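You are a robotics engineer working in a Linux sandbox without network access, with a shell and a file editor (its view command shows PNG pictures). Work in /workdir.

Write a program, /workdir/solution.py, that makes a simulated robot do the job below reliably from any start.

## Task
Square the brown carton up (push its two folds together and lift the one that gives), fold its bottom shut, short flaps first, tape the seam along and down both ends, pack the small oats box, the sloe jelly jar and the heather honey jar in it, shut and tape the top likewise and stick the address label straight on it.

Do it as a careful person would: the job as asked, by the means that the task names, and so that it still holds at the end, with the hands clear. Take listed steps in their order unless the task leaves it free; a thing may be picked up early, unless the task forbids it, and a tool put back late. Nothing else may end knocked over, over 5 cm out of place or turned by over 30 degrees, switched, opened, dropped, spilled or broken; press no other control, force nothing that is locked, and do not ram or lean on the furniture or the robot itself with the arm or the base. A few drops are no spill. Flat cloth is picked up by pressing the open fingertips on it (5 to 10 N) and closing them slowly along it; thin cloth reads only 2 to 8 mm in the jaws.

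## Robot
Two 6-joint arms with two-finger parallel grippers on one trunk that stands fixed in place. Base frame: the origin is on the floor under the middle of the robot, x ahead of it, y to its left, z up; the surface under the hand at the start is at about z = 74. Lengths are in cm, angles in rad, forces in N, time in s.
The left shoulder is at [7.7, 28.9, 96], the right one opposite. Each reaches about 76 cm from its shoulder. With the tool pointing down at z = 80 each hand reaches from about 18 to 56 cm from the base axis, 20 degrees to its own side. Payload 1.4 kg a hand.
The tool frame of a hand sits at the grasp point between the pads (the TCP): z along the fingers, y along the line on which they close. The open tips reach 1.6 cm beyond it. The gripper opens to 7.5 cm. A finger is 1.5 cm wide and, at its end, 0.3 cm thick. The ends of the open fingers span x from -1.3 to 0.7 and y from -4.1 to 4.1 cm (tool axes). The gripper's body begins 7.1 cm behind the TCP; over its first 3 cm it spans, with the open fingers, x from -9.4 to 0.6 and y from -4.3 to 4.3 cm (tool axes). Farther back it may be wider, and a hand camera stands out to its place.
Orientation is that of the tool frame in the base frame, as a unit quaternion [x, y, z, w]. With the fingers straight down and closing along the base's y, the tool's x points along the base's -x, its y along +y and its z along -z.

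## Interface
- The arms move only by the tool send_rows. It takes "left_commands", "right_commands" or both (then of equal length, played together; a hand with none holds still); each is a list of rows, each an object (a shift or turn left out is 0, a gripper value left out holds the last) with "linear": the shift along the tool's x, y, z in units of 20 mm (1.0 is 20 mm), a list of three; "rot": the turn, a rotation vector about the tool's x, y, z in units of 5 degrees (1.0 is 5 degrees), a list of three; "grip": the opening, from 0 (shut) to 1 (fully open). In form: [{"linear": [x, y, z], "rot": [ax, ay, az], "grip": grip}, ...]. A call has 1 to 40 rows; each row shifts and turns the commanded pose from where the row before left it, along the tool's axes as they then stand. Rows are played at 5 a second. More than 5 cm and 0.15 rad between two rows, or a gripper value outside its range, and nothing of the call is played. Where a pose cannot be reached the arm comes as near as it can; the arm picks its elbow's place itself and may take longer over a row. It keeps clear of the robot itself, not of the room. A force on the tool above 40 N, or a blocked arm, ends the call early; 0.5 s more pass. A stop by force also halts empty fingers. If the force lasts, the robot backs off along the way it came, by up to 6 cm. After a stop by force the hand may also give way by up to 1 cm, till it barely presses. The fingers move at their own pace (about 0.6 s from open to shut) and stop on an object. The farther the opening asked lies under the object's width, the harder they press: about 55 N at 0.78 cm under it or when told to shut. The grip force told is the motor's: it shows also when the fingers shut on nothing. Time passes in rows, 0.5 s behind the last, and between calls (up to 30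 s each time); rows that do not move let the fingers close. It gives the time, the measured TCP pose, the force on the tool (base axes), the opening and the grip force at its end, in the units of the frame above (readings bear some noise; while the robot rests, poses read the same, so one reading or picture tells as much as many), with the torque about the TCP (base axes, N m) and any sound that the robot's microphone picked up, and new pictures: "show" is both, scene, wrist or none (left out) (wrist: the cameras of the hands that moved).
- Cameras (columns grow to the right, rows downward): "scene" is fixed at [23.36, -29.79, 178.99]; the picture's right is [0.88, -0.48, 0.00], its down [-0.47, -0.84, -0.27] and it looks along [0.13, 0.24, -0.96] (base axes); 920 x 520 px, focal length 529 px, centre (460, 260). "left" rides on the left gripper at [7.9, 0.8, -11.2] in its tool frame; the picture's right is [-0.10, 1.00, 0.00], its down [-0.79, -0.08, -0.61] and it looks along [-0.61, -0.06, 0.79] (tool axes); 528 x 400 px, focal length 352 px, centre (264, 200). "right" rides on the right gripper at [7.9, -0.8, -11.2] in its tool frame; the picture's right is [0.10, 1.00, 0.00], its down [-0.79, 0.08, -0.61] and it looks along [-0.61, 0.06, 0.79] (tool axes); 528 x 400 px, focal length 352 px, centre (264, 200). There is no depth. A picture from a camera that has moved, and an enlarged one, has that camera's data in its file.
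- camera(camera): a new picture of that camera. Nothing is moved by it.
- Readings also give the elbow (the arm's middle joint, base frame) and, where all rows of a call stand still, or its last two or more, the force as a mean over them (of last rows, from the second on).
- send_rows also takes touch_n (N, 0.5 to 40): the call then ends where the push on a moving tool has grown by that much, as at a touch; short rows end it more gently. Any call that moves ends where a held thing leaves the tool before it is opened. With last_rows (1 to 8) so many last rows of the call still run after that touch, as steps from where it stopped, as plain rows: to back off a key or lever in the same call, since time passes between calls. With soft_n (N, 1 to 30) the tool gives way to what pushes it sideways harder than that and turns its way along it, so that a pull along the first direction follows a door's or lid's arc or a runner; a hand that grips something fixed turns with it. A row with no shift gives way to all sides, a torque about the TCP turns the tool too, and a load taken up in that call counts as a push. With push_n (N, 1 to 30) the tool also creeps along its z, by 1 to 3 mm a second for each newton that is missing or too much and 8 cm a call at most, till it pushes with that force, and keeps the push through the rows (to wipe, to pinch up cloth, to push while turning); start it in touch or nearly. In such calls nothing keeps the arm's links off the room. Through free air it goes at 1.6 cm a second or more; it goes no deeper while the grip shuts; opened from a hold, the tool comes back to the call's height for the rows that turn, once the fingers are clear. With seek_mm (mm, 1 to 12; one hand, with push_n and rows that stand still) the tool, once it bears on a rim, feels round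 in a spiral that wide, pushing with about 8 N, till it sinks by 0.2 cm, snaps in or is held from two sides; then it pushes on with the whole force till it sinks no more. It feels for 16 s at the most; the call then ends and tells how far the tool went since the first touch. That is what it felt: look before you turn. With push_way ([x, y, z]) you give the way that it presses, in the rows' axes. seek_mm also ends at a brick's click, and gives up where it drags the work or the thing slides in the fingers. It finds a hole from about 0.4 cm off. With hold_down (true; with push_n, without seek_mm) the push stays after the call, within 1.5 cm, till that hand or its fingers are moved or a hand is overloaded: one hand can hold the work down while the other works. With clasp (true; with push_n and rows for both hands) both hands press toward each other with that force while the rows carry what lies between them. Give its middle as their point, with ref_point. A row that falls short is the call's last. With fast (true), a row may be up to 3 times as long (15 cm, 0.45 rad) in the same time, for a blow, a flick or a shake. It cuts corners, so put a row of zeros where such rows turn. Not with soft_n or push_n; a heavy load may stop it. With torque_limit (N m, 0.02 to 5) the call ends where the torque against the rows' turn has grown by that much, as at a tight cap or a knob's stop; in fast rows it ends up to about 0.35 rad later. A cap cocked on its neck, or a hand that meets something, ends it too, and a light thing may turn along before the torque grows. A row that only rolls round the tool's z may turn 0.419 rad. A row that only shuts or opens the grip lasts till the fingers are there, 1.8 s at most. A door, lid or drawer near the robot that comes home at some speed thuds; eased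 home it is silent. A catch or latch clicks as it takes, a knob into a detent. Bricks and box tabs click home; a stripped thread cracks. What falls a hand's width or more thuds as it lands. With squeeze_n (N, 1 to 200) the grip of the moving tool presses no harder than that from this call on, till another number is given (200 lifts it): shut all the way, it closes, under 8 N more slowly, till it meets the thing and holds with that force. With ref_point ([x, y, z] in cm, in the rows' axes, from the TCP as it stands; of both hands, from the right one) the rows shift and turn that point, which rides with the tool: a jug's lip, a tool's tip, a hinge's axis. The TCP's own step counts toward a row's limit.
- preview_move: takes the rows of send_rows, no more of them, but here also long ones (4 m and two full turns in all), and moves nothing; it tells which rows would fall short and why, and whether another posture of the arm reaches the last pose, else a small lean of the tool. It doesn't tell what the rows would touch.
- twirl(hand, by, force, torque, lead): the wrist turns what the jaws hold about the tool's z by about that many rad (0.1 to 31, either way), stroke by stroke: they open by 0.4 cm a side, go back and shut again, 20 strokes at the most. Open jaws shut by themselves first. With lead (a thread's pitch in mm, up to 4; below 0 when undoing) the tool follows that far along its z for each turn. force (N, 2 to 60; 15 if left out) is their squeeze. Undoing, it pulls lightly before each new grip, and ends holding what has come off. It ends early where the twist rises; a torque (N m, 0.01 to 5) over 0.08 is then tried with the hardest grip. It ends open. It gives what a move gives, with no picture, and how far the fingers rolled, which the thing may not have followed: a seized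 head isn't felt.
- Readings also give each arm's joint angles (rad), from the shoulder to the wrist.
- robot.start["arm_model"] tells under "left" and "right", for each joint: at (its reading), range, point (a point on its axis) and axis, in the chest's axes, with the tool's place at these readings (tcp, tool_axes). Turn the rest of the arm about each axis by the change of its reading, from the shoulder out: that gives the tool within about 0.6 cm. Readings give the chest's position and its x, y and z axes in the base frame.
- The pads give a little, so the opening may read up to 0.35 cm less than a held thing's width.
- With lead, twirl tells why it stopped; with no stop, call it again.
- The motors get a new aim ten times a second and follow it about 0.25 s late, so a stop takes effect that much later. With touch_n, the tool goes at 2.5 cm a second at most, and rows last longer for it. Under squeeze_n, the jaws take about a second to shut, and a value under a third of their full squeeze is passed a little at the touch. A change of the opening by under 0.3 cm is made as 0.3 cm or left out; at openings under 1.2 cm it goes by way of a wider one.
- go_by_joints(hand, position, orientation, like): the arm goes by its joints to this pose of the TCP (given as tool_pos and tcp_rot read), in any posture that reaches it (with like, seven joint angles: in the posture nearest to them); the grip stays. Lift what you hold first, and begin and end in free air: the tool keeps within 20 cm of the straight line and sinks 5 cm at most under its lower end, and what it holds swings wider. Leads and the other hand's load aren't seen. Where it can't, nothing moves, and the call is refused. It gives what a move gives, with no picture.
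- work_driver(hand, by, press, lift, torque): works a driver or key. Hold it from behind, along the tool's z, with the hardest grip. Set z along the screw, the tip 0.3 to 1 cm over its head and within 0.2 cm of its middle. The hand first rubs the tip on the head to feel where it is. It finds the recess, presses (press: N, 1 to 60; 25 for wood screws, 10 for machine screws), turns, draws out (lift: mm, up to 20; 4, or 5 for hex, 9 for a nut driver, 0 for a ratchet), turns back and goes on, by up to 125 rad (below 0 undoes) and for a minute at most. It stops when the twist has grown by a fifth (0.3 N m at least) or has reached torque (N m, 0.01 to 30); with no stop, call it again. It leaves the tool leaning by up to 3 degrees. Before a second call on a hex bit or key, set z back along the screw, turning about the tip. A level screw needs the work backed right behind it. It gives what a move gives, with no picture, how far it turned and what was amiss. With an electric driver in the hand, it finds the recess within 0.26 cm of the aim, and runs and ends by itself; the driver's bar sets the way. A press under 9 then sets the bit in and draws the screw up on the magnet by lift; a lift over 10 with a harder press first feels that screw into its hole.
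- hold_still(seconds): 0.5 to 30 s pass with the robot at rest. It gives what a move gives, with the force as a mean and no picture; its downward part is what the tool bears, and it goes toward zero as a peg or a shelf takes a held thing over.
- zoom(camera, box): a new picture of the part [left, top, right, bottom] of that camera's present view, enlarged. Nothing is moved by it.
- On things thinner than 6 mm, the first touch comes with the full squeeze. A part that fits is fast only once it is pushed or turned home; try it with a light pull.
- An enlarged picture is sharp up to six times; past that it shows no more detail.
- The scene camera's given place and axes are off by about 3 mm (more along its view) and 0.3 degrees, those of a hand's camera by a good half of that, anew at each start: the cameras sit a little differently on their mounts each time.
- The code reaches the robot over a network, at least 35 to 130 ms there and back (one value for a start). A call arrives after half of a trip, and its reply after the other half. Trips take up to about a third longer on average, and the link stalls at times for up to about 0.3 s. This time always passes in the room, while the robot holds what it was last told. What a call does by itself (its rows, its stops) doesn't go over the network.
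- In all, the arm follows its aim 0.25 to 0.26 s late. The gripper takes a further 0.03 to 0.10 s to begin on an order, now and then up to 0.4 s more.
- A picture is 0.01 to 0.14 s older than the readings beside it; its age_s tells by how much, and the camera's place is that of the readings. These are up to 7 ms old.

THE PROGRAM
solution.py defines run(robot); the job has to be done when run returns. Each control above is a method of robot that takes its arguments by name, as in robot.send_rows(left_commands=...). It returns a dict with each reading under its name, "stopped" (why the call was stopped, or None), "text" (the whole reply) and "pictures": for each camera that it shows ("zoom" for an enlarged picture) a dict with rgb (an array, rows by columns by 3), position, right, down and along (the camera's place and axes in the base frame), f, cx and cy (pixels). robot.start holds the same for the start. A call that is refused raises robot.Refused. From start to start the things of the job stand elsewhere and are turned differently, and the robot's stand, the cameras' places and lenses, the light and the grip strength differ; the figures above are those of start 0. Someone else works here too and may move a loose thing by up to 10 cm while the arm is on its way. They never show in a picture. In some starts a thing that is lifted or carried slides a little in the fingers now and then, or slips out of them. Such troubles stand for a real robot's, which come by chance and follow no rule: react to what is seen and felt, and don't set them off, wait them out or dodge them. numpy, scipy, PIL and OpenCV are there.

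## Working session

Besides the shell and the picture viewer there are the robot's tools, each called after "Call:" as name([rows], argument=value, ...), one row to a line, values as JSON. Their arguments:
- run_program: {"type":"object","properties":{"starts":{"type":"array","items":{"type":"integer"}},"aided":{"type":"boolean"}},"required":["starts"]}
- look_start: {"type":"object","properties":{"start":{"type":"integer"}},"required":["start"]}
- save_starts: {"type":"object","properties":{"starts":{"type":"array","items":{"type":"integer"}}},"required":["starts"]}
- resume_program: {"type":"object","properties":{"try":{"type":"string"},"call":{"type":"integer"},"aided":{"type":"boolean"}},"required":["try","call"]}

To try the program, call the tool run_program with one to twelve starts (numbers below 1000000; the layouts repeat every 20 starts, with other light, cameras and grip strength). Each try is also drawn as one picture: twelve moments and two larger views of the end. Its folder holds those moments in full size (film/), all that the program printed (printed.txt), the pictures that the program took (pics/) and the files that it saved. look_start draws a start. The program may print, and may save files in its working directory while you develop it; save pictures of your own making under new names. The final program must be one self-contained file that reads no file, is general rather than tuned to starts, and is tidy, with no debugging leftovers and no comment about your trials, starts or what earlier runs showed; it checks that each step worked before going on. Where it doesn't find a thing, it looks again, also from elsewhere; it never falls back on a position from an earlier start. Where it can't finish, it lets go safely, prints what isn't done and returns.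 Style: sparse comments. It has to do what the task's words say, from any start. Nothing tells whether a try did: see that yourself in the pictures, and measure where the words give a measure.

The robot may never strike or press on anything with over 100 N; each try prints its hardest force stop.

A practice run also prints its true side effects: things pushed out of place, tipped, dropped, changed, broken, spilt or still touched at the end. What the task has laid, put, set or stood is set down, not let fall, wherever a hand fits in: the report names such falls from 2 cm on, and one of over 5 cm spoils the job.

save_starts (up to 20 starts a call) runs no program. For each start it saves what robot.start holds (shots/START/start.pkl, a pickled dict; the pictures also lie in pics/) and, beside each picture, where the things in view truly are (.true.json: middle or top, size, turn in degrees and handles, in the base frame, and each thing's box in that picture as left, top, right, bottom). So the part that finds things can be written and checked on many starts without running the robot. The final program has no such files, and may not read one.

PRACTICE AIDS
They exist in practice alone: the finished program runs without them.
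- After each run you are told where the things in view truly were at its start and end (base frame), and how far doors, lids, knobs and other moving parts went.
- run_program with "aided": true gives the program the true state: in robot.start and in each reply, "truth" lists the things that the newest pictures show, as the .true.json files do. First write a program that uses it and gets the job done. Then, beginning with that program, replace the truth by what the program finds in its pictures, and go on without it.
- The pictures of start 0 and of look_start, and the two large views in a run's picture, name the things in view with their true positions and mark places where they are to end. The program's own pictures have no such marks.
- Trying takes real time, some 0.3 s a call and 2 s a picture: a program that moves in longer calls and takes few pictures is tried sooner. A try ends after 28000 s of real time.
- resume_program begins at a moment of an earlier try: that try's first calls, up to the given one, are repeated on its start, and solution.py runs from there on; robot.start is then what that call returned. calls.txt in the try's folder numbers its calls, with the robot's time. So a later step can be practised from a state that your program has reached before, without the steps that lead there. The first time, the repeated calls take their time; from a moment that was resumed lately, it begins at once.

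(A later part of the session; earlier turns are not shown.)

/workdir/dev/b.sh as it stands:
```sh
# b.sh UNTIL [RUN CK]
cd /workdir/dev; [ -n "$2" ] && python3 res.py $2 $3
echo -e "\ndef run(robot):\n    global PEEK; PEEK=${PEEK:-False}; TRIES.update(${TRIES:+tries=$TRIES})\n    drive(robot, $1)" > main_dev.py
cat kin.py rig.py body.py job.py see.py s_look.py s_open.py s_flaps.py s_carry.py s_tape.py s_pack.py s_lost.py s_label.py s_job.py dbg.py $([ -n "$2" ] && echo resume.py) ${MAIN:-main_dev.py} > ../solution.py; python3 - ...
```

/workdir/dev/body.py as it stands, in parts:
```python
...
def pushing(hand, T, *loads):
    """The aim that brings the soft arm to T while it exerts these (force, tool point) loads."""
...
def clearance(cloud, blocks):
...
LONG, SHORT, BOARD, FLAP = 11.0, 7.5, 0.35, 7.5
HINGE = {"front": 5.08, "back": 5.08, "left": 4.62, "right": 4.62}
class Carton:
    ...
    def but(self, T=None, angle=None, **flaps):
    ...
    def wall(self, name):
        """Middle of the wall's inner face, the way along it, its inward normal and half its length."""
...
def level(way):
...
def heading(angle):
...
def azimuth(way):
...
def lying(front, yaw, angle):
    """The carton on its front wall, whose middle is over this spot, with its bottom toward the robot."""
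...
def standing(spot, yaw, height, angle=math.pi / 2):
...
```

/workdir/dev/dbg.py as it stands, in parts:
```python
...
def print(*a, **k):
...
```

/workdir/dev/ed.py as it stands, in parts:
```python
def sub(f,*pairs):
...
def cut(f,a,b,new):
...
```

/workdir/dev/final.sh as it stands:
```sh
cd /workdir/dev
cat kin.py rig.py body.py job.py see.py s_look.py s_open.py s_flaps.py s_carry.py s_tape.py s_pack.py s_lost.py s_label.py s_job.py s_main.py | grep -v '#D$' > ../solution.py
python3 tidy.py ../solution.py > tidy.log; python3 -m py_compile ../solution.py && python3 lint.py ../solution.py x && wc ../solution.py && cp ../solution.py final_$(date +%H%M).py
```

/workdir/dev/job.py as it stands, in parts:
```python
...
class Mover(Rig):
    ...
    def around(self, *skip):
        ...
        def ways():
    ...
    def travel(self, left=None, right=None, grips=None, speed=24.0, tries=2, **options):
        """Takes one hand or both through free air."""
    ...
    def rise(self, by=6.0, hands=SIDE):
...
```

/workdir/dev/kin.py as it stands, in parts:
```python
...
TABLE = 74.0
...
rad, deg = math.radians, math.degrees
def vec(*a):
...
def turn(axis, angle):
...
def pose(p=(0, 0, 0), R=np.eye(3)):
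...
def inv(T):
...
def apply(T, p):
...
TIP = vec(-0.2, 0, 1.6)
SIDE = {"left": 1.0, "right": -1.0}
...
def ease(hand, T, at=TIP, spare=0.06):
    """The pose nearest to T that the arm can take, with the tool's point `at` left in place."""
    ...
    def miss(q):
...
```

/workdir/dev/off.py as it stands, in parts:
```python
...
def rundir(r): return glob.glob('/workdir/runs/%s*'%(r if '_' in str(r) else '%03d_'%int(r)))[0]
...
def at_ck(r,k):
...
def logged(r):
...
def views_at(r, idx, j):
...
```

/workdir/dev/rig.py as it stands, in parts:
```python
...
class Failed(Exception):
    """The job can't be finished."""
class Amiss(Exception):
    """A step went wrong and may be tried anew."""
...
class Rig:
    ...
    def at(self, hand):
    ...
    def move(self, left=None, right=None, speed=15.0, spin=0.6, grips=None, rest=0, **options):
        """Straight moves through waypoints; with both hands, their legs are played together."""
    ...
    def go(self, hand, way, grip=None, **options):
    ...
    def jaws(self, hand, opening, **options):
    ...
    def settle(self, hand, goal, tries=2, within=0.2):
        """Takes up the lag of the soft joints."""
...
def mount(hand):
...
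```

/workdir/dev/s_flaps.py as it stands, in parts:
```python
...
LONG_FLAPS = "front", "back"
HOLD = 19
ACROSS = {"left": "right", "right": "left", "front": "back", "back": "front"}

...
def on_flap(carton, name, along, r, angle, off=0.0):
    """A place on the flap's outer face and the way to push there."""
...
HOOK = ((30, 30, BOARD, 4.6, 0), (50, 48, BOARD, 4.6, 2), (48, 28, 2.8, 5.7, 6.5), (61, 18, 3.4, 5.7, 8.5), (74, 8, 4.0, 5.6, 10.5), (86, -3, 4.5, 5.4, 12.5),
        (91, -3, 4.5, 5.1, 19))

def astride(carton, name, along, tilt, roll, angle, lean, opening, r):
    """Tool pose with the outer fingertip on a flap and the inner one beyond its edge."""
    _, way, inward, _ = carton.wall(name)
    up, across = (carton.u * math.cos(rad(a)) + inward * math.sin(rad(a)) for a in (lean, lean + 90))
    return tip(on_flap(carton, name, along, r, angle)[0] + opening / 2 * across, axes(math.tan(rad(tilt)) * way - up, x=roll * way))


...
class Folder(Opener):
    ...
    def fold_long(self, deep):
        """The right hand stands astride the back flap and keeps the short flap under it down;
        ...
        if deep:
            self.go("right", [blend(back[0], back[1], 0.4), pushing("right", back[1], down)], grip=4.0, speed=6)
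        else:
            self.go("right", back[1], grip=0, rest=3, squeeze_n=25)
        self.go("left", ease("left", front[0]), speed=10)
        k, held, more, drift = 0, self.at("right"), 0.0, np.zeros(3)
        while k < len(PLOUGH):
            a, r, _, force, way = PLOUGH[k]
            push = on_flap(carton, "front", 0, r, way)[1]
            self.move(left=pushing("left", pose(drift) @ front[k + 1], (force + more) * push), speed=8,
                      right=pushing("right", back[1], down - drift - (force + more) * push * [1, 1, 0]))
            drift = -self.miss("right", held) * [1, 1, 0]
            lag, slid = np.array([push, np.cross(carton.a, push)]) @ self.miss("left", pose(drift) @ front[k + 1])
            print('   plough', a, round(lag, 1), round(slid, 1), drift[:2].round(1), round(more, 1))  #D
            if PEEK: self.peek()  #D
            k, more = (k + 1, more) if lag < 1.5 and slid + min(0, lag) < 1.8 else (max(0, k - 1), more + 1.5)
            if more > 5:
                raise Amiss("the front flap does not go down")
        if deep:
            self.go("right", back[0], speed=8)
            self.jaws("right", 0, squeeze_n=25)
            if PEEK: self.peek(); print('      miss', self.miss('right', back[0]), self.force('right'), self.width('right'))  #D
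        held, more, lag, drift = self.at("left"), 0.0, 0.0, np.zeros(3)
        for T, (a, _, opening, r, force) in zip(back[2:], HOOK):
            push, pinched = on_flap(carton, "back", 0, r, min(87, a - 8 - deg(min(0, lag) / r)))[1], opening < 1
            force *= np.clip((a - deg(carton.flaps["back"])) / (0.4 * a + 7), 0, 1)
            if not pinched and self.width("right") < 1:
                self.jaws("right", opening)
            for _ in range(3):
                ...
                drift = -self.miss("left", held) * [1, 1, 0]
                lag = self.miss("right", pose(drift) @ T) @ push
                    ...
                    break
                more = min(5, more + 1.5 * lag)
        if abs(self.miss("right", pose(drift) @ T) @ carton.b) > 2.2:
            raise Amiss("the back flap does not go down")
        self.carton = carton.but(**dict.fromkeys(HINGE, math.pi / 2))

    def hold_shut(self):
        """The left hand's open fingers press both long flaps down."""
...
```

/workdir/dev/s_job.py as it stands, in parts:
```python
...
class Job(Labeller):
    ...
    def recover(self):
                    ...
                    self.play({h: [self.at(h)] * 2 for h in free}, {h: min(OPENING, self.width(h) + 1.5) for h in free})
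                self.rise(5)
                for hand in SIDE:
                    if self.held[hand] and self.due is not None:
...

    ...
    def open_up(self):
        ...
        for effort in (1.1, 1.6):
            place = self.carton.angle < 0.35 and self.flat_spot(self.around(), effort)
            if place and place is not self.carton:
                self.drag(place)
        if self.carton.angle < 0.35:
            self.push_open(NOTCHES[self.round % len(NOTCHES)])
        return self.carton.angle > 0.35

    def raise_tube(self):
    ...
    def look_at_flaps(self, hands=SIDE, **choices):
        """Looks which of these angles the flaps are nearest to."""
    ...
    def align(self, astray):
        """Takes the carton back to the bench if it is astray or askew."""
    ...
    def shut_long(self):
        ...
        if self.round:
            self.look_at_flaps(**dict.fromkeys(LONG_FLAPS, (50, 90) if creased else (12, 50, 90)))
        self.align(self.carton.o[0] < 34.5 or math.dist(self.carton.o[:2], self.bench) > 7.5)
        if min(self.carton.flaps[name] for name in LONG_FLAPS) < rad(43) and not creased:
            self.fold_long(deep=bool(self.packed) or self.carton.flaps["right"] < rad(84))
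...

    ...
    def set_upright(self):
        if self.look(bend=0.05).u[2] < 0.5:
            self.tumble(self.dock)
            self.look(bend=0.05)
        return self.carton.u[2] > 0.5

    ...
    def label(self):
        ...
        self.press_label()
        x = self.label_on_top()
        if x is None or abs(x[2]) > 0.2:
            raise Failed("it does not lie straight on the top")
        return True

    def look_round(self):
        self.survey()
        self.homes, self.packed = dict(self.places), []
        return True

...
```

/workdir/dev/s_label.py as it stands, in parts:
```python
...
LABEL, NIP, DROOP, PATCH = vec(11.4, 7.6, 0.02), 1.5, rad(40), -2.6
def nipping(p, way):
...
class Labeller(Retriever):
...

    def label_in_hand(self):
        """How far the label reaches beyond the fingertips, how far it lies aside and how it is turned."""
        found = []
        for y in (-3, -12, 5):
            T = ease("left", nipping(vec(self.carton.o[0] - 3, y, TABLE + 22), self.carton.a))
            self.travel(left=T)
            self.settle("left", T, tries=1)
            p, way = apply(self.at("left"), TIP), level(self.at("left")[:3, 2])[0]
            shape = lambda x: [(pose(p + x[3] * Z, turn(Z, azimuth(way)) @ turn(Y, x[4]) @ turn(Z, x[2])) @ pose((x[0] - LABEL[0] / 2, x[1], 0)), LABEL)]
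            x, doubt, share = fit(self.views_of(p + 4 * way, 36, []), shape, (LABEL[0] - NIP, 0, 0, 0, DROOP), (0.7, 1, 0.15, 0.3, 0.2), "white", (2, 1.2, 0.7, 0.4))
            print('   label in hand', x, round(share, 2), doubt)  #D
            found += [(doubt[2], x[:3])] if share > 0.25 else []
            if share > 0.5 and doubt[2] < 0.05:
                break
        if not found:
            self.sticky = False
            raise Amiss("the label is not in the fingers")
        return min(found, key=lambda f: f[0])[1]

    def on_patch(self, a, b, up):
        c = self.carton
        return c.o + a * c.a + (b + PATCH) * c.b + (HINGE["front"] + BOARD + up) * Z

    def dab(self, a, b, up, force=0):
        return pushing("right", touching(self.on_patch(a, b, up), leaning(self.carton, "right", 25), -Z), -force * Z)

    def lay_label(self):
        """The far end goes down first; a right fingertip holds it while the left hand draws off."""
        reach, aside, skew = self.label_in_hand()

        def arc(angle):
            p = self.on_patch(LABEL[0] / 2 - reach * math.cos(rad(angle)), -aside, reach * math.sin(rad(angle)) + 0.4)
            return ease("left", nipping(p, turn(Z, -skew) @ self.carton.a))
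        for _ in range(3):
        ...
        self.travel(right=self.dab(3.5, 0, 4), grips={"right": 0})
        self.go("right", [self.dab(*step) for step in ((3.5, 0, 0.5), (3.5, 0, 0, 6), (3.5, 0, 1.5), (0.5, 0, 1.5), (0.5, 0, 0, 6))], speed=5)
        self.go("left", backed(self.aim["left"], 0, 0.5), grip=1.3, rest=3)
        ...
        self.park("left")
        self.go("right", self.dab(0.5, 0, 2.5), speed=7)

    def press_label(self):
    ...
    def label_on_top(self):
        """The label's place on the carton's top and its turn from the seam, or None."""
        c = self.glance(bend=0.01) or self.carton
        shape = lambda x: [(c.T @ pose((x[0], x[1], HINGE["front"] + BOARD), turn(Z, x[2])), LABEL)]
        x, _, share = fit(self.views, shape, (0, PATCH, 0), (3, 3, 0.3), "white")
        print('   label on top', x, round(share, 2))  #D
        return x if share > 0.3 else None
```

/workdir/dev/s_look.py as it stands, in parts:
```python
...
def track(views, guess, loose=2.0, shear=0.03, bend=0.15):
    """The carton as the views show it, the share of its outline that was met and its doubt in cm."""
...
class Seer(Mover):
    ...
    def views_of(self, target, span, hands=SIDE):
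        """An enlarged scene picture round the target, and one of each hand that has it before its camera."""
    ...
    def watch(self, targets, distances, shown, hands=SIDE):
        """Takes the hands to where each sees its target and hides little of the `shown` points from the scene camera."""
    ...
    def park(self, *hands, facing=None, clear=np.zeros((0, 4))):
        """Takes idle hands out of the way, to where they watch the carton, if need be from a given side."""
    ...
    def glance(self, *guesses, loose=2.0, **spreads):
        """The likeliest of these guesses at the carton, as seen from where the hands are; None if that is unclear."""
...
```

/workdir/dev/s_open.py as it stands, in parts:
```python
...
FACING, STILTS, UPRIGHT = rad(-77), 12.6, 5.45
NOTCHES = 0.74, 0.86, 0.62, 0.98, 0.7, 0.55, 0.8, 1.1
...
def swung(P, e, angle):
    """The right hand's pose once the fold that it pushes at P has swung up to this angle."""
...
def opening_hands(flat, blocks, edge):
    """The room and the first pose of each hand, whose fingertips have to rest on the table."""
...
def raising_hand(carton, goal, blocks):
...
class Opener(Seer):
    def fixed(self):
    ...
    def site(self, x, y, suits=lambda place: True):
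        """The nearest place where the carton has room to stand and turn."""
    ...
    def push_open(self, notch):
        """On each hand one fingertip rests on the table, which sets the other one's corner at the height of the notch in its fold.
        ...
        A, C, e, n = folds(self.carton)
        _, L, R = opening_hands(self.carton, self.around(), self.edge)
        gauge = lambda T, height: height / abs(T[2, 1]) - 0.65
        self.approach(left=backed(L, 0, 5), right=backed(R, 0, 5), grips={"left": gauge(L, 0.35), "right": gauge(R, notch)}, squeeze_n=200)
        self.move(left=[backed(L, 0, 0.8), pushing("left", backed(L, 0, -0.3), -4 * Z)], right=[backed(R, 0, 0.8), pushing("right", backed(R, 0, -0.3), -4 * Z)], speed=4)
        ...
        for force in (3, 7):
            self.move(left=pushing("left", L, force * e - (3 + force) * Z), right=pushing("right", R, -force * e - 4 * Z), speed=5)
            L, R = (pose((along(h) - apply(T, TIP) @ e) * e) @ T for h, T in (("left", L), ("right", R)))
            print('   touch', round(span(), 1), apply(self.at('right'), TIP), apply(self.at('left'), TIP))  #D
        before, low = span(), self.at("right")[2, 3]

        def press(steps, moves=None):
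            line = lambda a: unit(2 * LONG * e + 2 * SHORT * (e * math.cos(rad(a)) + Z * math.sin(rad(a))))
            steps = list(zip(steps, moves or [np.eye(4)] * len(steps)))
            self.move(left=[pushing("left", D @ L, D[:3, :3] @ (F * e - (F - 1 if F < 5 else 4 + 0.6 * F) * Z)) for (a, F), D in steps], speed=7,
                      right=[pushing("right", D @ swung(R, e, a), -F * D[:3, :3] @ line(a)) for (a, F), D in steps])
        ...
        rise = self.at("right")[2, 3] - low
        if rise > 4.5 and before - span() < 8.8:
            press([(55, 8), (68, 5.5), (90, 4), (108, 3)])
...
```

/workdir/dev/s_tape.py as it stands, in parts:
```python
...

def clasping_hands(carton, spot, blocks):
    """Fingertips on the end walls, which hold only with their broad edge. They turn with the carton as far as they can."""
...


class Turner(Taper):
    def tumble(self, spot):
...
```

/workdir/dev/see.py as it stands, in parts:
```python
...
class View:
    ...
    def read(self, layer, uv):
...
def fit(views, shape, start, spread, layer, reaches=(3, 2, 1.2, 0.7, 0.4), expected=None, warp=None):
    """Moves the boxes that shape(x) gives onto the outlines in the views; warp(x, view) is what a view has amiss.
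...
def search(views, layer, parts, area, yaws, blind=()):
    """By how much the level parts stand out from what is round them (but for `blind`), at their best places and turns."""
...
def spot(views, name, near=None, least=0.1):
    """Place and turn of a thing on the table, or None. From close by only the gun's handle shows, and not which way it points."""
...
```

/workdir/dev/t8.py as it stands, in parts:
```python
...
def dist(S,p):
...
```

```bash
cd /workdir/dev; mkdir -p bak24 && cp s_*.py bak24/; cat > p1.py <<'E'
from ed import *
# opening
sub('s_open.py',
('''        _, L, R = opening_hands(self.carton, self.around(), self.edge)
        gauge =''','''        _, L, R = opening_hands(self.carton, self.around(), self.edge)
        first = deg(self.carton.angle) - 3 if self.carton.angle > rad(6) else 0
        gauge ='''),
('''            self.move(left=pushing("left", L, force * e - (3 + force) * Z), right=pushing("right", R, -force * e - 4 * Z), speed=5)
            L, R = (pose((along(h) - apply(T, TIP) @ e) * e) @ T for h, T in (("left", L), ("right", R)))
''','''            P, F = (swung(R, e, first), -0.5 * force * e) if first else (R, -force * e - 4 * Z)
            self.move(left=pushing("left", L, force * e - (3 + force) * Z), right=pushing("right", P, F), speed=5)
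            L, R = (pose((along(h) - apply(at, TIP) @ e) * e) @ T for h, T, at in (("left", L, L), ("right", R, P)))
'''),
('''        before, low = span(), self.at("right")[2, 3]
''','''        before, low = span(), R[2, 3] if first else self.at("right")[2, 3]
'''),
('''            steps = list(zip(steps, moves or [np.eye(4)] * len(steps)))
''','''            steps = list(zip([(max(a, first), min(F, 450 / max(first, 1))) for a, F in steps], moves or [np.eye(4)] * len(steps)))
'''),
('''if rise > 4.5 and before - span() < 8.8:''','''if rise > 4.5 and (first or before - span() < 8.8):'''))
sub('s_job.py',
('''            place = self.carton.angle < 0.35 and''','''            place = self.carton.angle < 0.3 and'''),
('''        if self.carton.angle < 0.35:
            self.push_open(NOTCHES[self.round % len(NOTCHES)])
        return self.carton.angle > 0.35
''','''        if not self.raisable():
            self.push_open(NOTCHES[self.round % len(NOTCHES)])
        return self.raisable()

    def raisable(self):
        c = self.carton
        if c.angle < 0.35 or self.round > 4:
            return c.angle > 0.35
        return c.angle > 0.5 and raising_hand(c, standing(self.bench, FACING, STILTS, c.angle), self.around())[0] > -0.9
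'''),
('''                self.rise(5)
''','''                self.rise(8)
'''),
('''            self.look_at_flaps(**dict.fromkeys(LONG_FLAPS, (50, 90) if creased else (12, 50, 90)))
        self.align(self.carton.o[0] < 34.5 or math.dist(self.carton.o[:2], self.bench) > 7.5)
''','''            c = self.look_at_flaps(**dict.fromkeys(LONG_FLAPS, (50, 90) if creased else (12, 50)))
            self.carton = c if creased else c.but(**{name: min(c.flaps[name], SPRUNG) for name in LONG_FLAPS})
        c = self.carton
        self.align(c.o[0] < 34.5 or math.dist(c.o[:2], self.bench) > 7.5 or self.round and azimuth(c.a) < FACING - 0.2)
'''),
('''            self.tumble(self.dock)
''','''            self.tumble(self.site(*self.dock, lambda spot: tipping_room(spot, self.fixed()) > 3))
'''),
('''        x = self.label_on_top()
        if x is None or abs(x[2]) > 0.2:
            raise Failed("it does not lie straight on the top")
        return True
''','''        x = self.label_on_top()
        if x is None and self.round < 2:  # it may still cling to a finger
            self.jaws("left", 0, squeeze_n=5)
            self.sticky, self.stuck = True, False
            return False
        if x is None or abs(x[2]) > 0.2:
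            raise Failed("it does not lie straight on the top")
        return True
'''))
sub('s_tape.py',
('''def clasping_hands(''','''def tipping_room(spot, blocks):
    """The room behind this spot for the far edge of a carton that is set down there still tilted."""
    a, b = level(heading(FACING))
    return clearance(np.array([[*(vec(*spot, TABLE + up) + 11.2 * b + along * a), 0] for along in np.linspace(-LONG, LONG, 5) for up in (4, 8)]), blocks)


def clasping_hands('''))
sub('s_flaps.py',
('''HOLD = 19
''','''HOLD, SPRUNG = 19, rad(54)
'''),
('''def astride(''','''def softened(angle, rest):
    """The share of the full force that takes a flap to this angle, if it rests part of the way there."""
    return np.clip((angle - deg(rest)) / (0.4 * angle + 7), 0, 1)


def astride('''),
('''            push = on_flap(carton, "front", 0, r, way)[1]
''','''            push, force = on_flap(carton, "front", 0, r, way)[1], force * softened(a, carton.flaps["front"])
'''),
('''        held, more, lag, drift = self.at("left"), 0.0, 0.0, np.zeros(3)
''','''        held, more, lag, drift, swing = self.at("left"), 0.0, 0.0, np.zeros(3), 0.0
'''),
('''            force *= np.clip((a - deg(carton.flaps["back"])) / (0.4 * a + 7), 0, 1)
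''','''            T, force = pose(-swing * carton.b) @ T, force * softened(a, carton.flaps["back"])
'''),
('''                more = min(5, more + 1.5 * lag)
        if abs(self.miss("right", pose(drift) @ T) @ carton.b) > 2.2:
            raise Amiss("the back flap does not go down")
''','''                more = min(5, more + 1.5 * lag)
            if a == HOOK[2][0] and not deep:  # the light carton swings round under the first push
                swing = np.clip(-lag - 0.1, 0.2, 1.0)
            if not pinched and abs(self.miss("right", pose(drift) @ T) @ carton.b) > (2.2 if a > 90 else 2.9):
                raise Amiss("the back flap does not go down")
'''))
cut('s_label.py','''    def label_in_hand(self):''','''    def on_patch(''','''    def label_in_hand(self):
        """How far the label reaches beyond the fingertips, how far it lies aside and how it is turned."""
        usual, found = vec(LABEL[0] - NIP, 0, 0, 0, DROOP), []
        for y, hands in itertools.product((-3, -12, 5), ([], ["right"])):
            T = ease("left", nipping(vec(self.carton.o[0] - 3, y, TABLE + 22), self.carton.a))
            if not hands:
                self.travel(left=T)
                self.settle("left", T, tries=1)
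            p, way = apply(self.at("left"), TIP), level(self.at("left")[:3, 2])[0]
            middle = p + 4 * way - 3 * Z
            if hands:
                self.watch({"right": middle}, (30, 38), middle[None], hands)
            shape = lambda x: [(pose(p + x[3] * Z, turn(Z, azimuth(way)) @ turn(Y, x[4]) @ turn(Z, x[2])) @ pose((x[0] - LABEL[0] / 2, x[1], 0)), LABEL)]
            for view in self.views_of(middle, 36, hands):
                x, doubt, share = fit([view], shape, usual, (0.7, 1, 0.15, 0.3, 0.2), "white", (2, 1.2, 0.7, 0.4))
                print('   label in hand', view.hand, x, round(share, 2), doubt)  #D
                found += [(doubt[2] / share, x[:3])] if share > 0.25 else []
            if hands:
                self.park("right")
            if any(doubt < 0.08 for doubt, _ in found):
                break
        if not found and self.on_feeder():
            self.sticky = False
            raise Amiss("the label is not in the fingers")
        return min(found, key=lambda f: f[0], default=(0, usual[:3]))[1]

    def on_feeder(self):
        near = self.places["label"]
        target = vec(*near[:2], TABLE + 7)
        self.watch({"left": target}, (36, 44), target[None], ["left"])
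        return spot(self.views_of(target, 40), "label", near) is not None

''')
sub('s_label.py',
('''((3.5, 0, 0.5), (3.5, 0, 0, 6), (3.5, 0, 1.5), (0.5, 0, 1.5), (0.5, 0, 0, 6))], speed=5)''',
 '''((3.5, 0, 0.5), (3.5, 0, 0, 6), (3.5, 0, 1.5))], speed=5)
        self.go("right", [self.dab(a, b, *press) for a, b in ((2, -2.2), (2, 2.2), (0.2, 0)) for press in ((1.5,), (0, 7), (1.5,))][:-1], speed=5)'''),
('''        self.go("right", self.dab(0.5, 0, 2.5), speed=7)''','''        self.go("right", self.dab(0.2, 0, 2.5), speed=7)'''),
('''        c = self.glance(bend=0.01) or self.carton
        shape = lambda x: [(c.T @ pose((x[0], x[1], HINGE["front"] + BOARD), turn(Z, x[2])), LABEL)]
        x, _, share = fit(self.views, shape, (0, PATCH, 0), (3, 3, 0.3), "white")
        print('   label on top', x, round(share, 2))  #D
        return x if share > 0.3 else None
''','''        for k in range(2):
            if k:
                self.watch({"right": self.on_patch(0, 0, 0)}, (30, 38), self.on_patch(0, 0, 0)[None], ["right"])
            c = self.glance(bend=0.01) or self.carton
            shape = lambda x: [(c.T @ pose((x[0], x[1], HINGE["front"] + BOARD), turn(Z, x[2])), LABEL)]
            x, _, share = max((fit([view], shape, (0, PATCH, 0), (3, 3, 0.3), "white") for view in self.views), key=lambda f: f[2], default=(0, 0, 0))
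            print('   label on top', x, round(share, 2))  #D
            if share > 0.4:
                return x
        return None
'''))
E
python3 p1.py; cat ed.py; grep -n -A12 "def rise\|^def level\|^def spot\|^def fit" job.py body.py kin.py see.py rig.py | cut -c1-220; grep -n "def around" -A6 job.py body.py rig.py
```

```text
def sub(f,*pairs):
    s=open('/workdir/dev/'+f).read()
    for a,b in pairs:
        if a not in s: print('MISSING',f,a[:90]); continue
        s=s.replace(a,b)
    open('/workdir/dev/'+f,'w').write(s)
def cut(f,a,b,new):
    s=open('/workdir/dev/'+f).read()
    if a not in s or (b and b not in s[s.index(a)+1:]): return print('MISSING cut',f,a[:90])
    i=s.index(a); j=s.index(b,i+1) if b else len(s)
    open('/workdir/dev/'+f,'w').write(s[:i]+new+s[j:])
job.py:113:    def rise(self, by=6.0, hands=SIDE):
job.py-114-        self.move(**{h: self.bearing(h, ease(h, backed(self.at(h), 0, by))) for h in hands}, speed=10)
--
body.py:127:def level(way):
body.py-128-    way = unit(np.asarray(way) * [1, 1, 0])
body.py-129-    return way, np.cross(Z, way)
body.py-130-
body.py-131-
body.py-132-def heading(angle):
body.py-133-    return vec(math.cos(angle), math.sin(angle), 0)
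body.py-134-
body.py-135-
body.py-136-def azimuth(way):
body.py-137-    return math.atan2(way[1], way[0])
body.py-138-
body.py-139-
--
see.py:126:def fit(views, shape, start, spread, layer, reaches=(3, 2, 1.2, 0.7, 0.4), expected=None, warp=None):
see.py-127-    """Moves the boxes that shape(x) gives onto the outlines in the views; warp(x, view) is what a view has amiss.
see.py-128-    Gives x, how uncertain it is and the share of the outline that was met."""
see.py-129-    x, expected, prior = np.array(start, float), start if expected is None else expected, np.diag(1 / np.square(spread))
see.py-130-    for reach in reaches:
see.py-131-        xs = np.vstack([x, x + 1e-3 * np.eye(len(x))])
see.py-132-        shapes = [boxes(shape(one)) for one in xs]
see.py-133-        J, miss, strength = [], [], []
see.py-134-        for view in views:
see.py-135-            frames, *nudged = [warp(one, view) @ F if warp else F for one, (F, _) in zip(xs, shapes)]
see.py-136-            box, local, uv, normal, scale = view.outline(frames, shapes[0][1])
see.py-137-            off, fall = view.steps(layer, uv, normal, scale, reach)
see.py-138-            J.append(np.column_stack([((project(view.pic, placed(F[box], local)) - uv) * normal).sum(1) / scale / 1e-3 for F in nudged]))
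--
see.py:235:def spot(views, name, near=None, least=0.1):
see.py-236-    """Place and turn of a thing on the table, or None. From close by only the gun's handle shows, and not which way it points."""
see.py-237-    layer, parts, yaws, _ = LOOKS[name]
see.py-238-    area, faint = AREAS[name] if near is None else [(c - 14, c + 14) for c in near[:2]], 0.35
see.py-239-    if name == "gun" and near is not None:
see.py-240-        yaws, faint = deg(near[2]) + np.arange(-60, 61, 6), 0.25
see.py-241-    outline, blind = ([(SHEET, vec(0.1, 42, 28.2))], slab((14, 0, 0), (20, 60, 1))) if name == "leaflet" else (parts, ())
see.py-242-    best = least, None
see.py-243-    spot.all = []  #D
see.py-244-    for score, x in search(views, layer, parts, area, yaws, blind):
see.py-245-        for start in (x, x + math.pi / 2 * Z) if name == "oats" else (x,):
see.py-246-            if score > max(faint, best[0]):
see.py-247-                x, doubt, share = fit(views, lambda x: lay(x, outline), start, (2, 2, 0.2 if len(yaws) > 1 else 1e-3), layer, (2, 2, 1.2, 0.7, 0.4))
job.py:43:    def around(self, *skip):
job.py-44-        return [b for name, parts in self.things.items() if name not in skip for b in parts]
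job.py-45-
job.py-46-    def cloud(self, hand, T=None):
job.py-47-        return balls(hand, self.at(hand) if T is None else T, self.width(hand), self.load[hand])
job.py-48-
job.py-49-    def bearing(self, hand, T, *loads):
```

```bash
cd /workdir/dev; ./b.sh 20; cat off.py | cut -c1-200 | head -70; sed -n 139,150p see.py; ls t2[5-9].py; cat t29.py | cut -c1-200
```

```text
built
import glob,os,sys,pickle,time,json
SRC='kin rig body job see s_look s_open s_flaps s_carry s_tape s_pack s_lost s_label s_job dbg'.split()
exec(''.join(open(f'/workdir/dev/{f}.py').read() for f in SRC)); print=say
from PIL import Image
def load(f):
    p=json.load(open(f[:-4]+'.json')); p={k:(np.array(v) if isinstance(v,list) else v) for k,v in p.items()}
    p['rgb']=np.array(Image.open(f).convert('RGB')); return p
def save(im,name='z'): Image.fromarray(im).save(f'/workdir/pics/{name}.jpg',quality=88)
def rundir(r): return glob.glob('/workdir/runs/%s*'%(r if '_' in str(r) else '%03d_'%int(r)))[0]
def blank():
    j=Job.__new__(Job); j.things,j.places,j.held,j.missed={}, {}, dict.fromkeys(SIDE),[]; j.load,j.weight={h:() for h in SIDE},{h:() for h in SIDE}; return j
def layout(n):
    tr,edge,end=pickle.load(open('/workdir/dev/layouts.pkl','rb'))[n]
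    j=blank(); j.edge,j.end=edge,end
    for k,x in tr.items():
        if k=='flat': j.carton=lying(x,x[2],rad(2))
        else: j.note(k,x)
    return j
def at_ck(r,k):
    R=pickle.load(open(rundir(r)+f'/ck_{k}.pkl','rb')); j=blank(); j.__dict__.update(thaw(R['mem'])); SKEW.update(R['skew']); return j
def logged(r):
    d=rundir(r); L=pickle.load(open(d+'/log.pkl','rb'))
    fs=sorted(glob.glob(d+'/pics/*.png'),key=lambda f:int(os.path.basename(f).split('_')[0]))[-len(L):]
    return list(zip(fs,L))
def grid(ims,cols,w):
    h=int(w*ims[0].shape[0]/ims[0].shape[1]); ims=[cv2.resize(i,(w,h),interpolation=cv2.INTER_AREA) for i in ims]
    while len(ims)%cols: ims.append(0*ims[0])
    save(np.vstack([np.hstack(ims[i:i+cols]) for i in range(0,len(ims),cols)]))
def views_at(r, idx, j):
    LG=logged(r); out=[]
    for i in idx:
        f,l=LG[i-1]; SKEW.update(l['skew']); j.last=l['last']; out.append(j.view(l['cam'],pic=load(f)))
    return out
def overlay(view, parts, layer=None):
    im=view.pic['rgb'].copy() if layer is None else np.repeat((255*getattr(view,layer)).astype(np.uint8)[...,None],3,2)
    im=np.ascontiguousarray(im); _,_,uv,_,_=view.outline(*boxes(parts))
    for p in uv: cv2.circle(im,(int(p[0]),int(p[1])),2,(0,255,0),-1)
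    return cv2.resize(im,(528,400)) if im.shape[1]==528 else cv2.resize(im[:,116:804],(528,400))
            miss.append(off), strength.append(ramp(fall, 0.15, 0.5))
        J, miss, strength = np.vstack(J), np.concatenate(miss), np.concatenate(strength)
        step = np.zeros(len(x))
        for width in reach * vec(1, 0.6, 0.4, 0.3):
            weight = strength / (1 + ((miss - J @ step) / width) ** 2) ** 2 / (0.25 + reach / 3) ** 2
            doubt = np.linalg.inv(J.T @ (weight[:, None] * J) + prior)
            step = doubt @ (J.T @ (weight * miss) + prior @ (expected - x))
        x += step
    return x, np.sqrt(np.diag(doubt)), (strength * (np.abs(miss - J @ step) < 0.25)).sum() / (len(miss) + 3)


def chart(views, layer, xs, ys, z):
t25.py
t26.py
t27.py
t28.py
t29.py
exec(open('off.py').read())
for d in sorted(glob.glob('/workdir/runs/148_*'))[:12]:
    r=os.path.basename(d)
    if not os.path.exists(d+'/ck_16.pkl'): continue
    LG=logged(r); s=r
    for k in (12,13,14,15):
        j=at_ck(r,k); t0=j.last['time']; j.robot=type('R',(),{'start':None}); j.scene['rgb']=np.zeros((520,920,3),np.uint8)
        i=next(i for i,(f,l) in enumerate(LG,1) if l['cam']=='scene' and l['last']['time']>=t0-(0.6 if k==12 else 0) and (k in(12,15) or abs(l['left'][0,3]-j.carton.o[0])+abs(l['left'][1,3]-j.carton.o
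        v=views_at(r,[i],j)[0]; c=j.carton
        P=apply(c.T, vec(*itertools.product(np.arange(-10, 10.1, .5), np.arange(-6.5, 6.6, .5), [FLOOR + 3]))); uv=project(v.pic,P); ok=v.clear(uv,(P-v.eye)@v.pic['along'])
        s+=f' | {k} ({ok.mean():.1f}) '+' '.join(f"{((v.read(LOOKS[n][0],uv)>0.6)*ok).sum()/4:.0f}" for n in GOODS)
    print(s)
```

```bash
cd /workdir/dev; grep -ln "class Fake\|class Mock\|class Dry\|def send_rows" *.py; cat job.py | cut -c1-190 | sed -n 1,135p
```

```text
mock.py


# ---------------------------------------------------------------- getting about

OTHER = {"left": "right", "right": "left"}


def joint_path(hand, way, step=3.0):
    qs = [np.clip(solve(hand, T)[0], LOW, HIGH) for T in way]
    path = [chain(hand, qs[0])[0]]
    for a, b in zip(qs, qs[1:]):
        n = max(1, math.ceil(np.abs(b - a) @ (30, 30, 22, 14, 10, 7) / step))
        path += [chain(hand, a + (b - a) * (i + 1) / n)[0] for i in range(n)]
    return path


def backed(T, by, up=0.0):
    return pose(T[:3, 3] - by * T[:3, 2] + up * Z, T[:3, :3])


def pick(hand, variants, blocks, enough=2.0, **how):
    """Of (cost, poses, ...) variants, the one with the best of room and cost, after its room."""
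    best = -99.0, -99.0, variants[0]
    for variant in sorted(variants, key=lambda v: v[0]):
        room = enough
        for T in variant[1]:
            if room - variant[0] <= best[0]:
                break
            room = min(room, margin(hand, T, blocks, **how))
        if room - variant[0] > best[0]:
            best = room - variant[0], room, variant
    return best[1:]


class Mover(Rig):
    """Finds ways for the hands round what stands on the table."""

    def __init__(self, robot):
        super().__init__(robot)
        self.things, self.carton, self.held = {}, None, dict.fromkeys(SIDE)
        self.load, self.weight = {h: () for h in SIDE}, {h: () for h in SIDE}

    def around(self, *skip):
        return [b for name, parts in self.things.items() if name not in skip for b in parts]

    def cloud(self, hand, T=None):
        return balls(hand, self.at(hand) if T is None else T, self.width(hand), self.load[hand])

    def bearing(self, hand, T, *loads):
        return pushing(hand, T, *self.weight[hand], *loads) if self.weight[hand] or loads else T

    def route(self, hand, goal, opening, other):
        start, blocks = self.at(hand), self.around() + (self.carton.blocks() if self.carton else [])
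        room = lambda T: margin(hand, T, blocks, opening, self.load[hand], other=other)
        ends = room(start), room(goal)

        def lack(way, worst):
            most = -9.0
            for T in joint_path(hand, [start] + way)[1:-1]:
                far = [gap(T, E)[0] + 6 * gap(T, E)[1] for E in (start, goal)]
                most = max(most, min(2.0, *(e - 0.3 + 0.25 * d for e, d in zip(ends, far))) - room(T))
                if most >= worst:
                    break
            return most

        def ways():
            yield [goal]
            off = lambda T, back, up: ease(hand, backed(T, back, up), spare=0.1)
            steps = (3, 3), (0, 6), (7, 0), (6, 8), (0, 14), (8, 18)
            for one, two in sorted(((p, q) for p in steps for q in steps), key=lambda pq: sum(pq[0] + pq[1])):
                yield [off(start, *one), off(goal, *two), goal]
            luck = np.random.default_rng(0)
            for _ in range(120):
                q = (solve(hand, start)[0] + solve(hand, goal)[0]) / 2 + luck.normal(0, 0.4, 6) - vec(0.1, 0.3, 0, 0, 0, 0)
                one, two = (steps[i] for i in luck.integers(0, 4, 2))
                yield [off(start, *one), chain(hand, np.clip(q, LOW + 0.15, HIGH - 0.15))[0], off(goal, *two), goal]
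        best = 99.0, None
        for way in ways():
            short = lack(way, best[0])
            if short < best[0]:
                best = short, way
            if short <= 0:
                break
        return best

    def travel(self, left=None, right=None, grips=None, speed=24.0, tries=2, **options):
        """Takes one hand or both through free air."""
        goals = {h: T for h, T in (("left", left), ("right", right)) if T is not None}
        grips = grips or {}
        for h in self.adrift & set(goals):
            self.anchor(h, self.bearing(h, ease(h, self.at(h))))
        wide = {h: max(self.width(h), grips.get(h) or 0) for h in goals}
        plans = []
        for order in [list(goals), list(goals)[::-1]][:len(goals)]:
            at, plan = {h: self.at(h) for h in SIDE}, {}
            for h in order:
                plan[h] = self.route(h, goals[h], wide[h], self.cloud(OTHER[h], at[OTHER[h]]))
                at[h] = goals[h]
            plans.append((max(short for short, _ in plan.values()), {h: way for h, (_, way) in plan.items()}))
            if plans[-1][0] <= 0:
                break
        short, ways = min(plans, key=lambda p: p[0])
        if short > 0: print('   ! tight way', round(short,1), *[(h,min((why(h,T,self.around()+(self.carton.blocks() if self.carton else []),wide[h],self.load[h],other=self.cloud(OTHER[h])) f
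        paths = {h: self.by_joints(h, [self.at(h)] + way, speed) for h, way in ways.items()}
        together = len(paths) == 2 and all(
            between(*(self.cloud(h, p[min(i, len(p) - 1)]) for h, p in paths.items())) > 1.5 for i in range(max(map(len, paths.values()))))
        for part in [paths] if together else [{h: p} for h, p in paths.items()]:
            if not self.play({h: [self.bearing(h, T) for T in p] for h, p in part.items()}, grips, **options):
                if tries == 1:
                    raise Amiss("a way was out of reach")
                return self.travel(left, right, grips, speed, tries - 1, **options)

    def rise(self, by=6.0, hands=SIDE):
        self.move(**{h: self.bearing(h, ease(h, backed(self.at(h), 0, by))) for h in hands}, speed=10)
```

```bash
cd /workdir/dev; cat mock.py | cut -c1-200; grep -l "mock" t*.py | head
```

```text
"""Kinematic dry run of solution.py: only checks reach and row limits."""
import sys, pickle, json, numpy as np, importlib.util, os
from scipy.spatial.transform import Rotation
spec = importlib.util.spec_from_file_location('sol', '/workdir/solution.py'); sol = importlib.util.module_from_spec(spec); spec.loader.exec_module(sol)
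class Mock:
    class Refused(Exception): pass
    def __init__(s, n, start=None):
        s.start = pickle.load(open(f'/workdir/shots/{n}/start.pkl','rb'))
        T = {}
        for c in ['scene','left','right']:
            for t in json.load(open(f'/workdir/shots/{n}/pics/000_{c}.true.json'))['things']: T[t['name']] = t
        s.start['truth'] = list(T.values())
        if start: s.start.update(start)
        s.T = {h: sol.pose(s.start[h+'_tool_pos'], Rotation.from_quat(s.start[h+'_tcp_rot']).as_matrix()) for h in sol.SIDE}
        if getattr(sol,'RESUME',None): s.T = {h: T.copy() for h,T in sol.RESUME['aim'].items()}
        s.t = 0; s.n = 0; s.w = {h: s.start[h+'_width'] for h in sol.SIDE}
    def reply(s):
        r = dict(s.start); r['time'] = s.t; r['text'] = ''; r['stopped'] = None
        for h in sol.SIDE:
            r[h+'_tool_pos'] = s.T[h][:3,3].tolist(); r[h+'_tcp_rot'] = Rotation.from_matrix(s.T[h][:3,:3]).as_quat().tolist(); r[h+'_width'] = s.w[h]
        r['pictures'] = dict(s.start['pictures']); r['pictures']['zoom'] = r['pictures']['scene']
        return r
    def send_rows(s, left_commands=None, right_commands=None, **o):
        s.n += 1
        for h, rows in (('left', left_commands), ('right', right_commands)):
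            if not rows: continue
            assert len(rows) <= 40
            worst = (9, None)
            for r in rows:
                l, a = np.array(r.get('linear',[0,0,0]))*2, np.array(r.get('rot',[0,0,0]))*np.radians(5)
                assert np.linalg.norm(l) <= 5.001 and np.linalg.norm(a) <= 0.1501, (l, a)
                s.T[h] = s.T[h] @ sol.pose(l, Rotation.from_rotvec(a).as_matrix())
                if 'grip' in r: s.w[h] = r['grip']*7.5
                q, room = sol.solve(h, s.T[h])
                if room < worst[0]: worst = (room, q, s.T[h][:3,3])
            if worst[0] < 0.04: print('MOCK call', s.n, h, 'room %.2f' % worst[0], np.round(worst[1],2), np.round(worst[2],1))
        s.t += len(left_commands or right_commands)/5 + 0.6
        return s.reply()
    def camera(s, **k): s.n += 1; return s.reply()
    zoom = hold_still = camera
if __name__ == '__main__':
    os.chdir('/tmp'); sol.QUIET = True
    start = pickle.load(open(sys.argv[2],'rb')) if len(sys.argv) > 2 else None
    m = Mock(int(sys.argv[1]), start); sol.run(m); print('mock time', round(m.t), 'calls', m.n)
```

```bash
cd /workdir/dev; cat > t31.py <<'E'
exec(open('off.py').read())
class Dry(Job):
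    def at(s,h): return s.P[h]
    def reading(s,h): return s.P[h]
    def width(s,h): return 0.0
    def play(s,ways,grips=None,**k):
        for h,w in ways.items():
            if len(w): s.P[h]=s.aim[h]=w[-1]
        return True
    def settle(s,*a,**k): pass
    def jaws(s,*a,**k): pass
    def look(s,*a,**k): return s.carton
    def glance(s,*a,**k): s.views=[]; return s.carton
    def views_of(s,target,span,hands=SIDE):
        for h in hands:
            eye,camera=mount(h); v=camera.T@(apply(inv(s.at(h)),target)-eye); print('   cam',h,v.round(1),'eye',apply(s.at(h),eye).round(0), 'tip',apply(s.at(h),TIP).round(0))
        return []
    def on_feeder(s): return False
def dry(r,k):
    j=at_ck(r,k); j.__class__=Dry; j.P={h:j.aim[h].copy() for h in SIDE}; j.adrift=set(); j.round=0; return j
show=lambda *a,**k: None
for r in ('164_start203','164_start210','164_start216'):
    j=dry(r,19); t=time.time(); j.park(); j.lay_label(); j.press_label(); print(r, j.label_on_top(), round(time.time()-t,1))
for a in (2,10,23,50):
    j=dry('164_start204',3); c=j.carton; j.carton=lying(c.wall('front')[0],azimuth(c.a),rad(a)); print('angle',a,j.raisable()); j.push_open(0.74)
j=dry('164_start215',6); j.carton=j.carton.but(front=rad(53),back=rad(20)); j.fold_long(False)
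E
timeout 500 python3 t31.py 2>&1 | tr -s ' ' | cut -c1-150 | tail -80
```

```text
 cam right [ 0. -10.1 36.6] eye [ 31. -35. 118.] tip [ 32. -22. 110.]
 cam right [ -0. -10.1 36.6] eye [ 22. -40. 118.] tip [ 26. -29. 109.]
 cam right [ -0. -10.1 36.6] eye [ 31. -27. 118.] tip [ 31. -15. 109.]
 label on top 0 0
 label on top 0 0
164_start203 None 5.6
 cam right [-0. -8. 28.9] eye [ 37. -29. 113.] tip [ 33. -17. 105.]
 cam right [ 0. -8. 28.9] eye [ 29. -38. 113.] tip [ 29. -25. 105.]
 cam right [ 0. -10.1 36.6] eye [ 28. -27. 118.] tip [ 28. -15. 109.]
 label on top 0 0
 label on top 0 0
164_start210 None 5.2
 cam right [ -0. -10.1 36.6] eye [ 28. -31. 118.] tip [ 33. -23. 106.]
 cam right [-0. -8. 28.9] eye [ 39. -33. 118.] tip [ 39. -26. 104.]
 cam right [ -0. -10.1 36.6] eye [ 37. -27. 118.] tip [ 39. -18. 106.]
 label on top 0 0
 label on top 0 0
164_start216 None 5.7
angle 2 False
 touch 36.9 [ 38.54 -35.02 72.65] [31.31 1.29 72.26]
 touch 33.0 [ 37.59 -32.09 73.27] [31.75 0.47 72.33]
 open 11.1 [ 36.8 -23.98 83.08] [32.73 -2.42 73.53]
angle 10 False
 touch 37.0 [ 38.74 -35.09 74.72] [31.31 1.29 72.26]
 touch 34.4 [ 38.26 -33.39 75.02] [31.75 0.47 72.33]
 open 11.0 [ 36.97 -25.47 83.09] [32.73 -2.42 73.53]
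 open 20.5 [ 36.37 -14.1 85.36] [32.01 -0.61 73.49]
 place 0.8 [ 38. -15.] -81 False
 open 20.2 [ 38.47 -19. 85.55] [33.44 -5.3 73.51]
angle 23 False
 touch 35.9 [ 38.65 -34.04 77.91] [31.31 1.29 72.26]
 touch 33.4 [ 38.22 -32.43 78.24] [31.75 0.47 72.33]
 open 9.9 [ 36.99 -25.59 83.09] [32.73 -2.42 73.53]
 open 19.4 [ 36.38 -14.23 85.36] [32.01 -0.61 73.49]
 place 0.8 [ 38. -15.] -81 False
 open 19.1 [ 38.49 -19.13 85.55] [33.44 -5.3 73.51]
angle 50 True
 touch 31.8 [ 38.23 -29.95 83.12] [31.31 1.29 72.26]
 touch 29.5 [ 37.9 -28.56 83.49] [31.75 0.47 72.33]
 open 5.5 [ 37.17 -25.6 83.6 ] [32.51 -1.89 73.28]
 open 15.2 [ 36.42 -14.56 85.36] [32.01 -0.61 73.49]
 place 0.8 [ 38. -15.] -81 False
 open 14.9 [ 38.55 -19.46 85.55] [33.44 -5.3 73.51]
 back 2.0
 front 2.0
 plough 22 -0.1 -0.1 [-0.1 -0.4] 0.0
 plough 42 0.1 0.1 [-0. -0.2] 0.0
 plough 58 -1.3 -0.5 [-0.7 -0.4] 0.0
 plough 74 -3.4 -0.6 [-1.5 -0.5] 0.0
 plough 90 -5.2 2.2 [-0.7 -0.4] 0.0
 plough 91 -6.4 2.4 [-0.2 -0.3] 0.0
 hook 30 -0.2 [0.2 0.2 0. ] [0.2 0.2] 0.0
 hook 50 -1.8 [1.2 0.2 1.3] [0.4 0.3] 0.0
 hook 48 -4.9 [3.7 1.2 3.3] [0.7 0.4] 0.0
Traceback (most recent call last):
 File "/workdir/dev/t31.py", line 26, in <module>
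 j=dry('164_start215',6); j.carton=j.carton.but(front=rad(53),back=rad(20)); j.fold_long(False)
 ~~~~~~~~~~~^^^^^^^
 File "<string>", line 1565, in fold_long
Amiss: the back flap does not go down
```

```bash
cd /workdir/dev; cat > t32.py <<'E'
exec(open('off.py').read())
for r in ['164_start%d'%n for n in (200,202,205,208,214,216,219)]+['163_start212']:
    LG=logged(r); j=at_ck(r,19); j.robot=type('R',(),{'start':None}); j.scene['rgb']=np.zeros((520,920,3),np.uint8)
    i=max(i for i,(f,l) in enumerate(LG,1) if l['cam']=='scene'); vs=views_at(r,range(i,len(LG)+1),j)
    line=[l for l in open(rundir(r)+'/log.txt') if 'look#' in l][-1]
    import re
    o=[float(v) for v in re.search(r'o\[(.*?)\]',line).group(1).split()]; yaw=float(re.search(r'yaw(-?\d+)',line).group(1))
    c=track(vs,j.carton.but(pose(vec(o[0],o[1],j.carton.o[2]),turn(Z,rad(yaw)-azimuth(j.carton.a))@j.carton.T[:3,:3])),2.0,bend=0.01)[0]
    shape = lambda x: [(c.T @ pose((x[0], x[1], HINGE["front"] + BOARD), turn(Z, x[2])), LABEL)]
    print(r,[(v.hand,*(lambda f:(f[0].round(2),round(f[2],2)))(fit([v],shape,(0,PATCH,0),(3,3,0.3),'white'))) for v in vs])
E
timeout 300 python3 t32.py 2>&1 | tr -s ' ' | sed 's/array//g;s/np.float64//g' | cut -c1-220
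```

```text
164_start200 [(None, ([ 0. , -2.6, 0. ]), 0.0), ('left', ([-0.32, -1.83, 0.39]), 0.29), ('right', ([ 0. , -2.6, -0. ]), 0.0)]
164_start202 [(None, ([-0.06, -3.15, 0.01]), 0.95), ('left', ([-0.75, -3.51, -0. ]), 0.66), ('right', ([ 0.89, -3.45, -0. ]), 0.95)]
164_start205 [(None, ([ 0.17, -2.77, 0. ]), 0.95), ('left', ([-2.79, -2.52, 0.02]), 0.62), ('right', ([-0.62, -2.7 , 0.02]), 0.94)]
164_start208 [(None, ([ 0.1 , -2.92, -0.01]), 0.95), ('left', ([-0.75, -3.12, -0.03]), 0.95), ('right', ([ 0.87, -3.73, -0.03]), 0.91)]
164_start214 [(None, ([ 0.24, -2.89, -0.02]), 0.95), ('left', ([-0.98, -2.94, -0.02]), 0.95), ('right', ([ 0.63, -3.3 , -0.04]), 0.95)]
164_start216 [(None, ([-0.25, -2.94, -0.05]), 0.95), ('left', ([-1.68, -3.12, -0.05]), 0.66), ('right', ([-0. , -3.08, -0.06]), 0.95)]
164_start219 [(None, ([-0.05, -2.75, -0.04]), 0.95), ('left', ([-0.96, -2.71, -0.01]), 0.88), ('right', ([ 0.17, -2.65, -0.08]), 0.8)]
163_start212 [(None, ([ 0.45, -2.56, -0.01]), 0.95), ('left', ([-1.6 , -3.08, -0.04]), 0.95), ('right', ([ 2.03, -3.44, -0.04]), 0.95)]
```

```bash
cd /workdir/dev; sed -i 's/            if share > 0.4:\n                return x/XX/' s_label.py; python3 - <<'E'
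from ed import *
sub('s_label.py',('''            if share > 0.4:
                return x''','''            if share > 0.55:
                return x'''))
E
./final.sh && ./b.sh 20
```

```text
never used: ['__dict__', 'filled', 'gold', 'packet', 'run', 'scarlet']
  2541  18067 136684 ../solution.py
built
```

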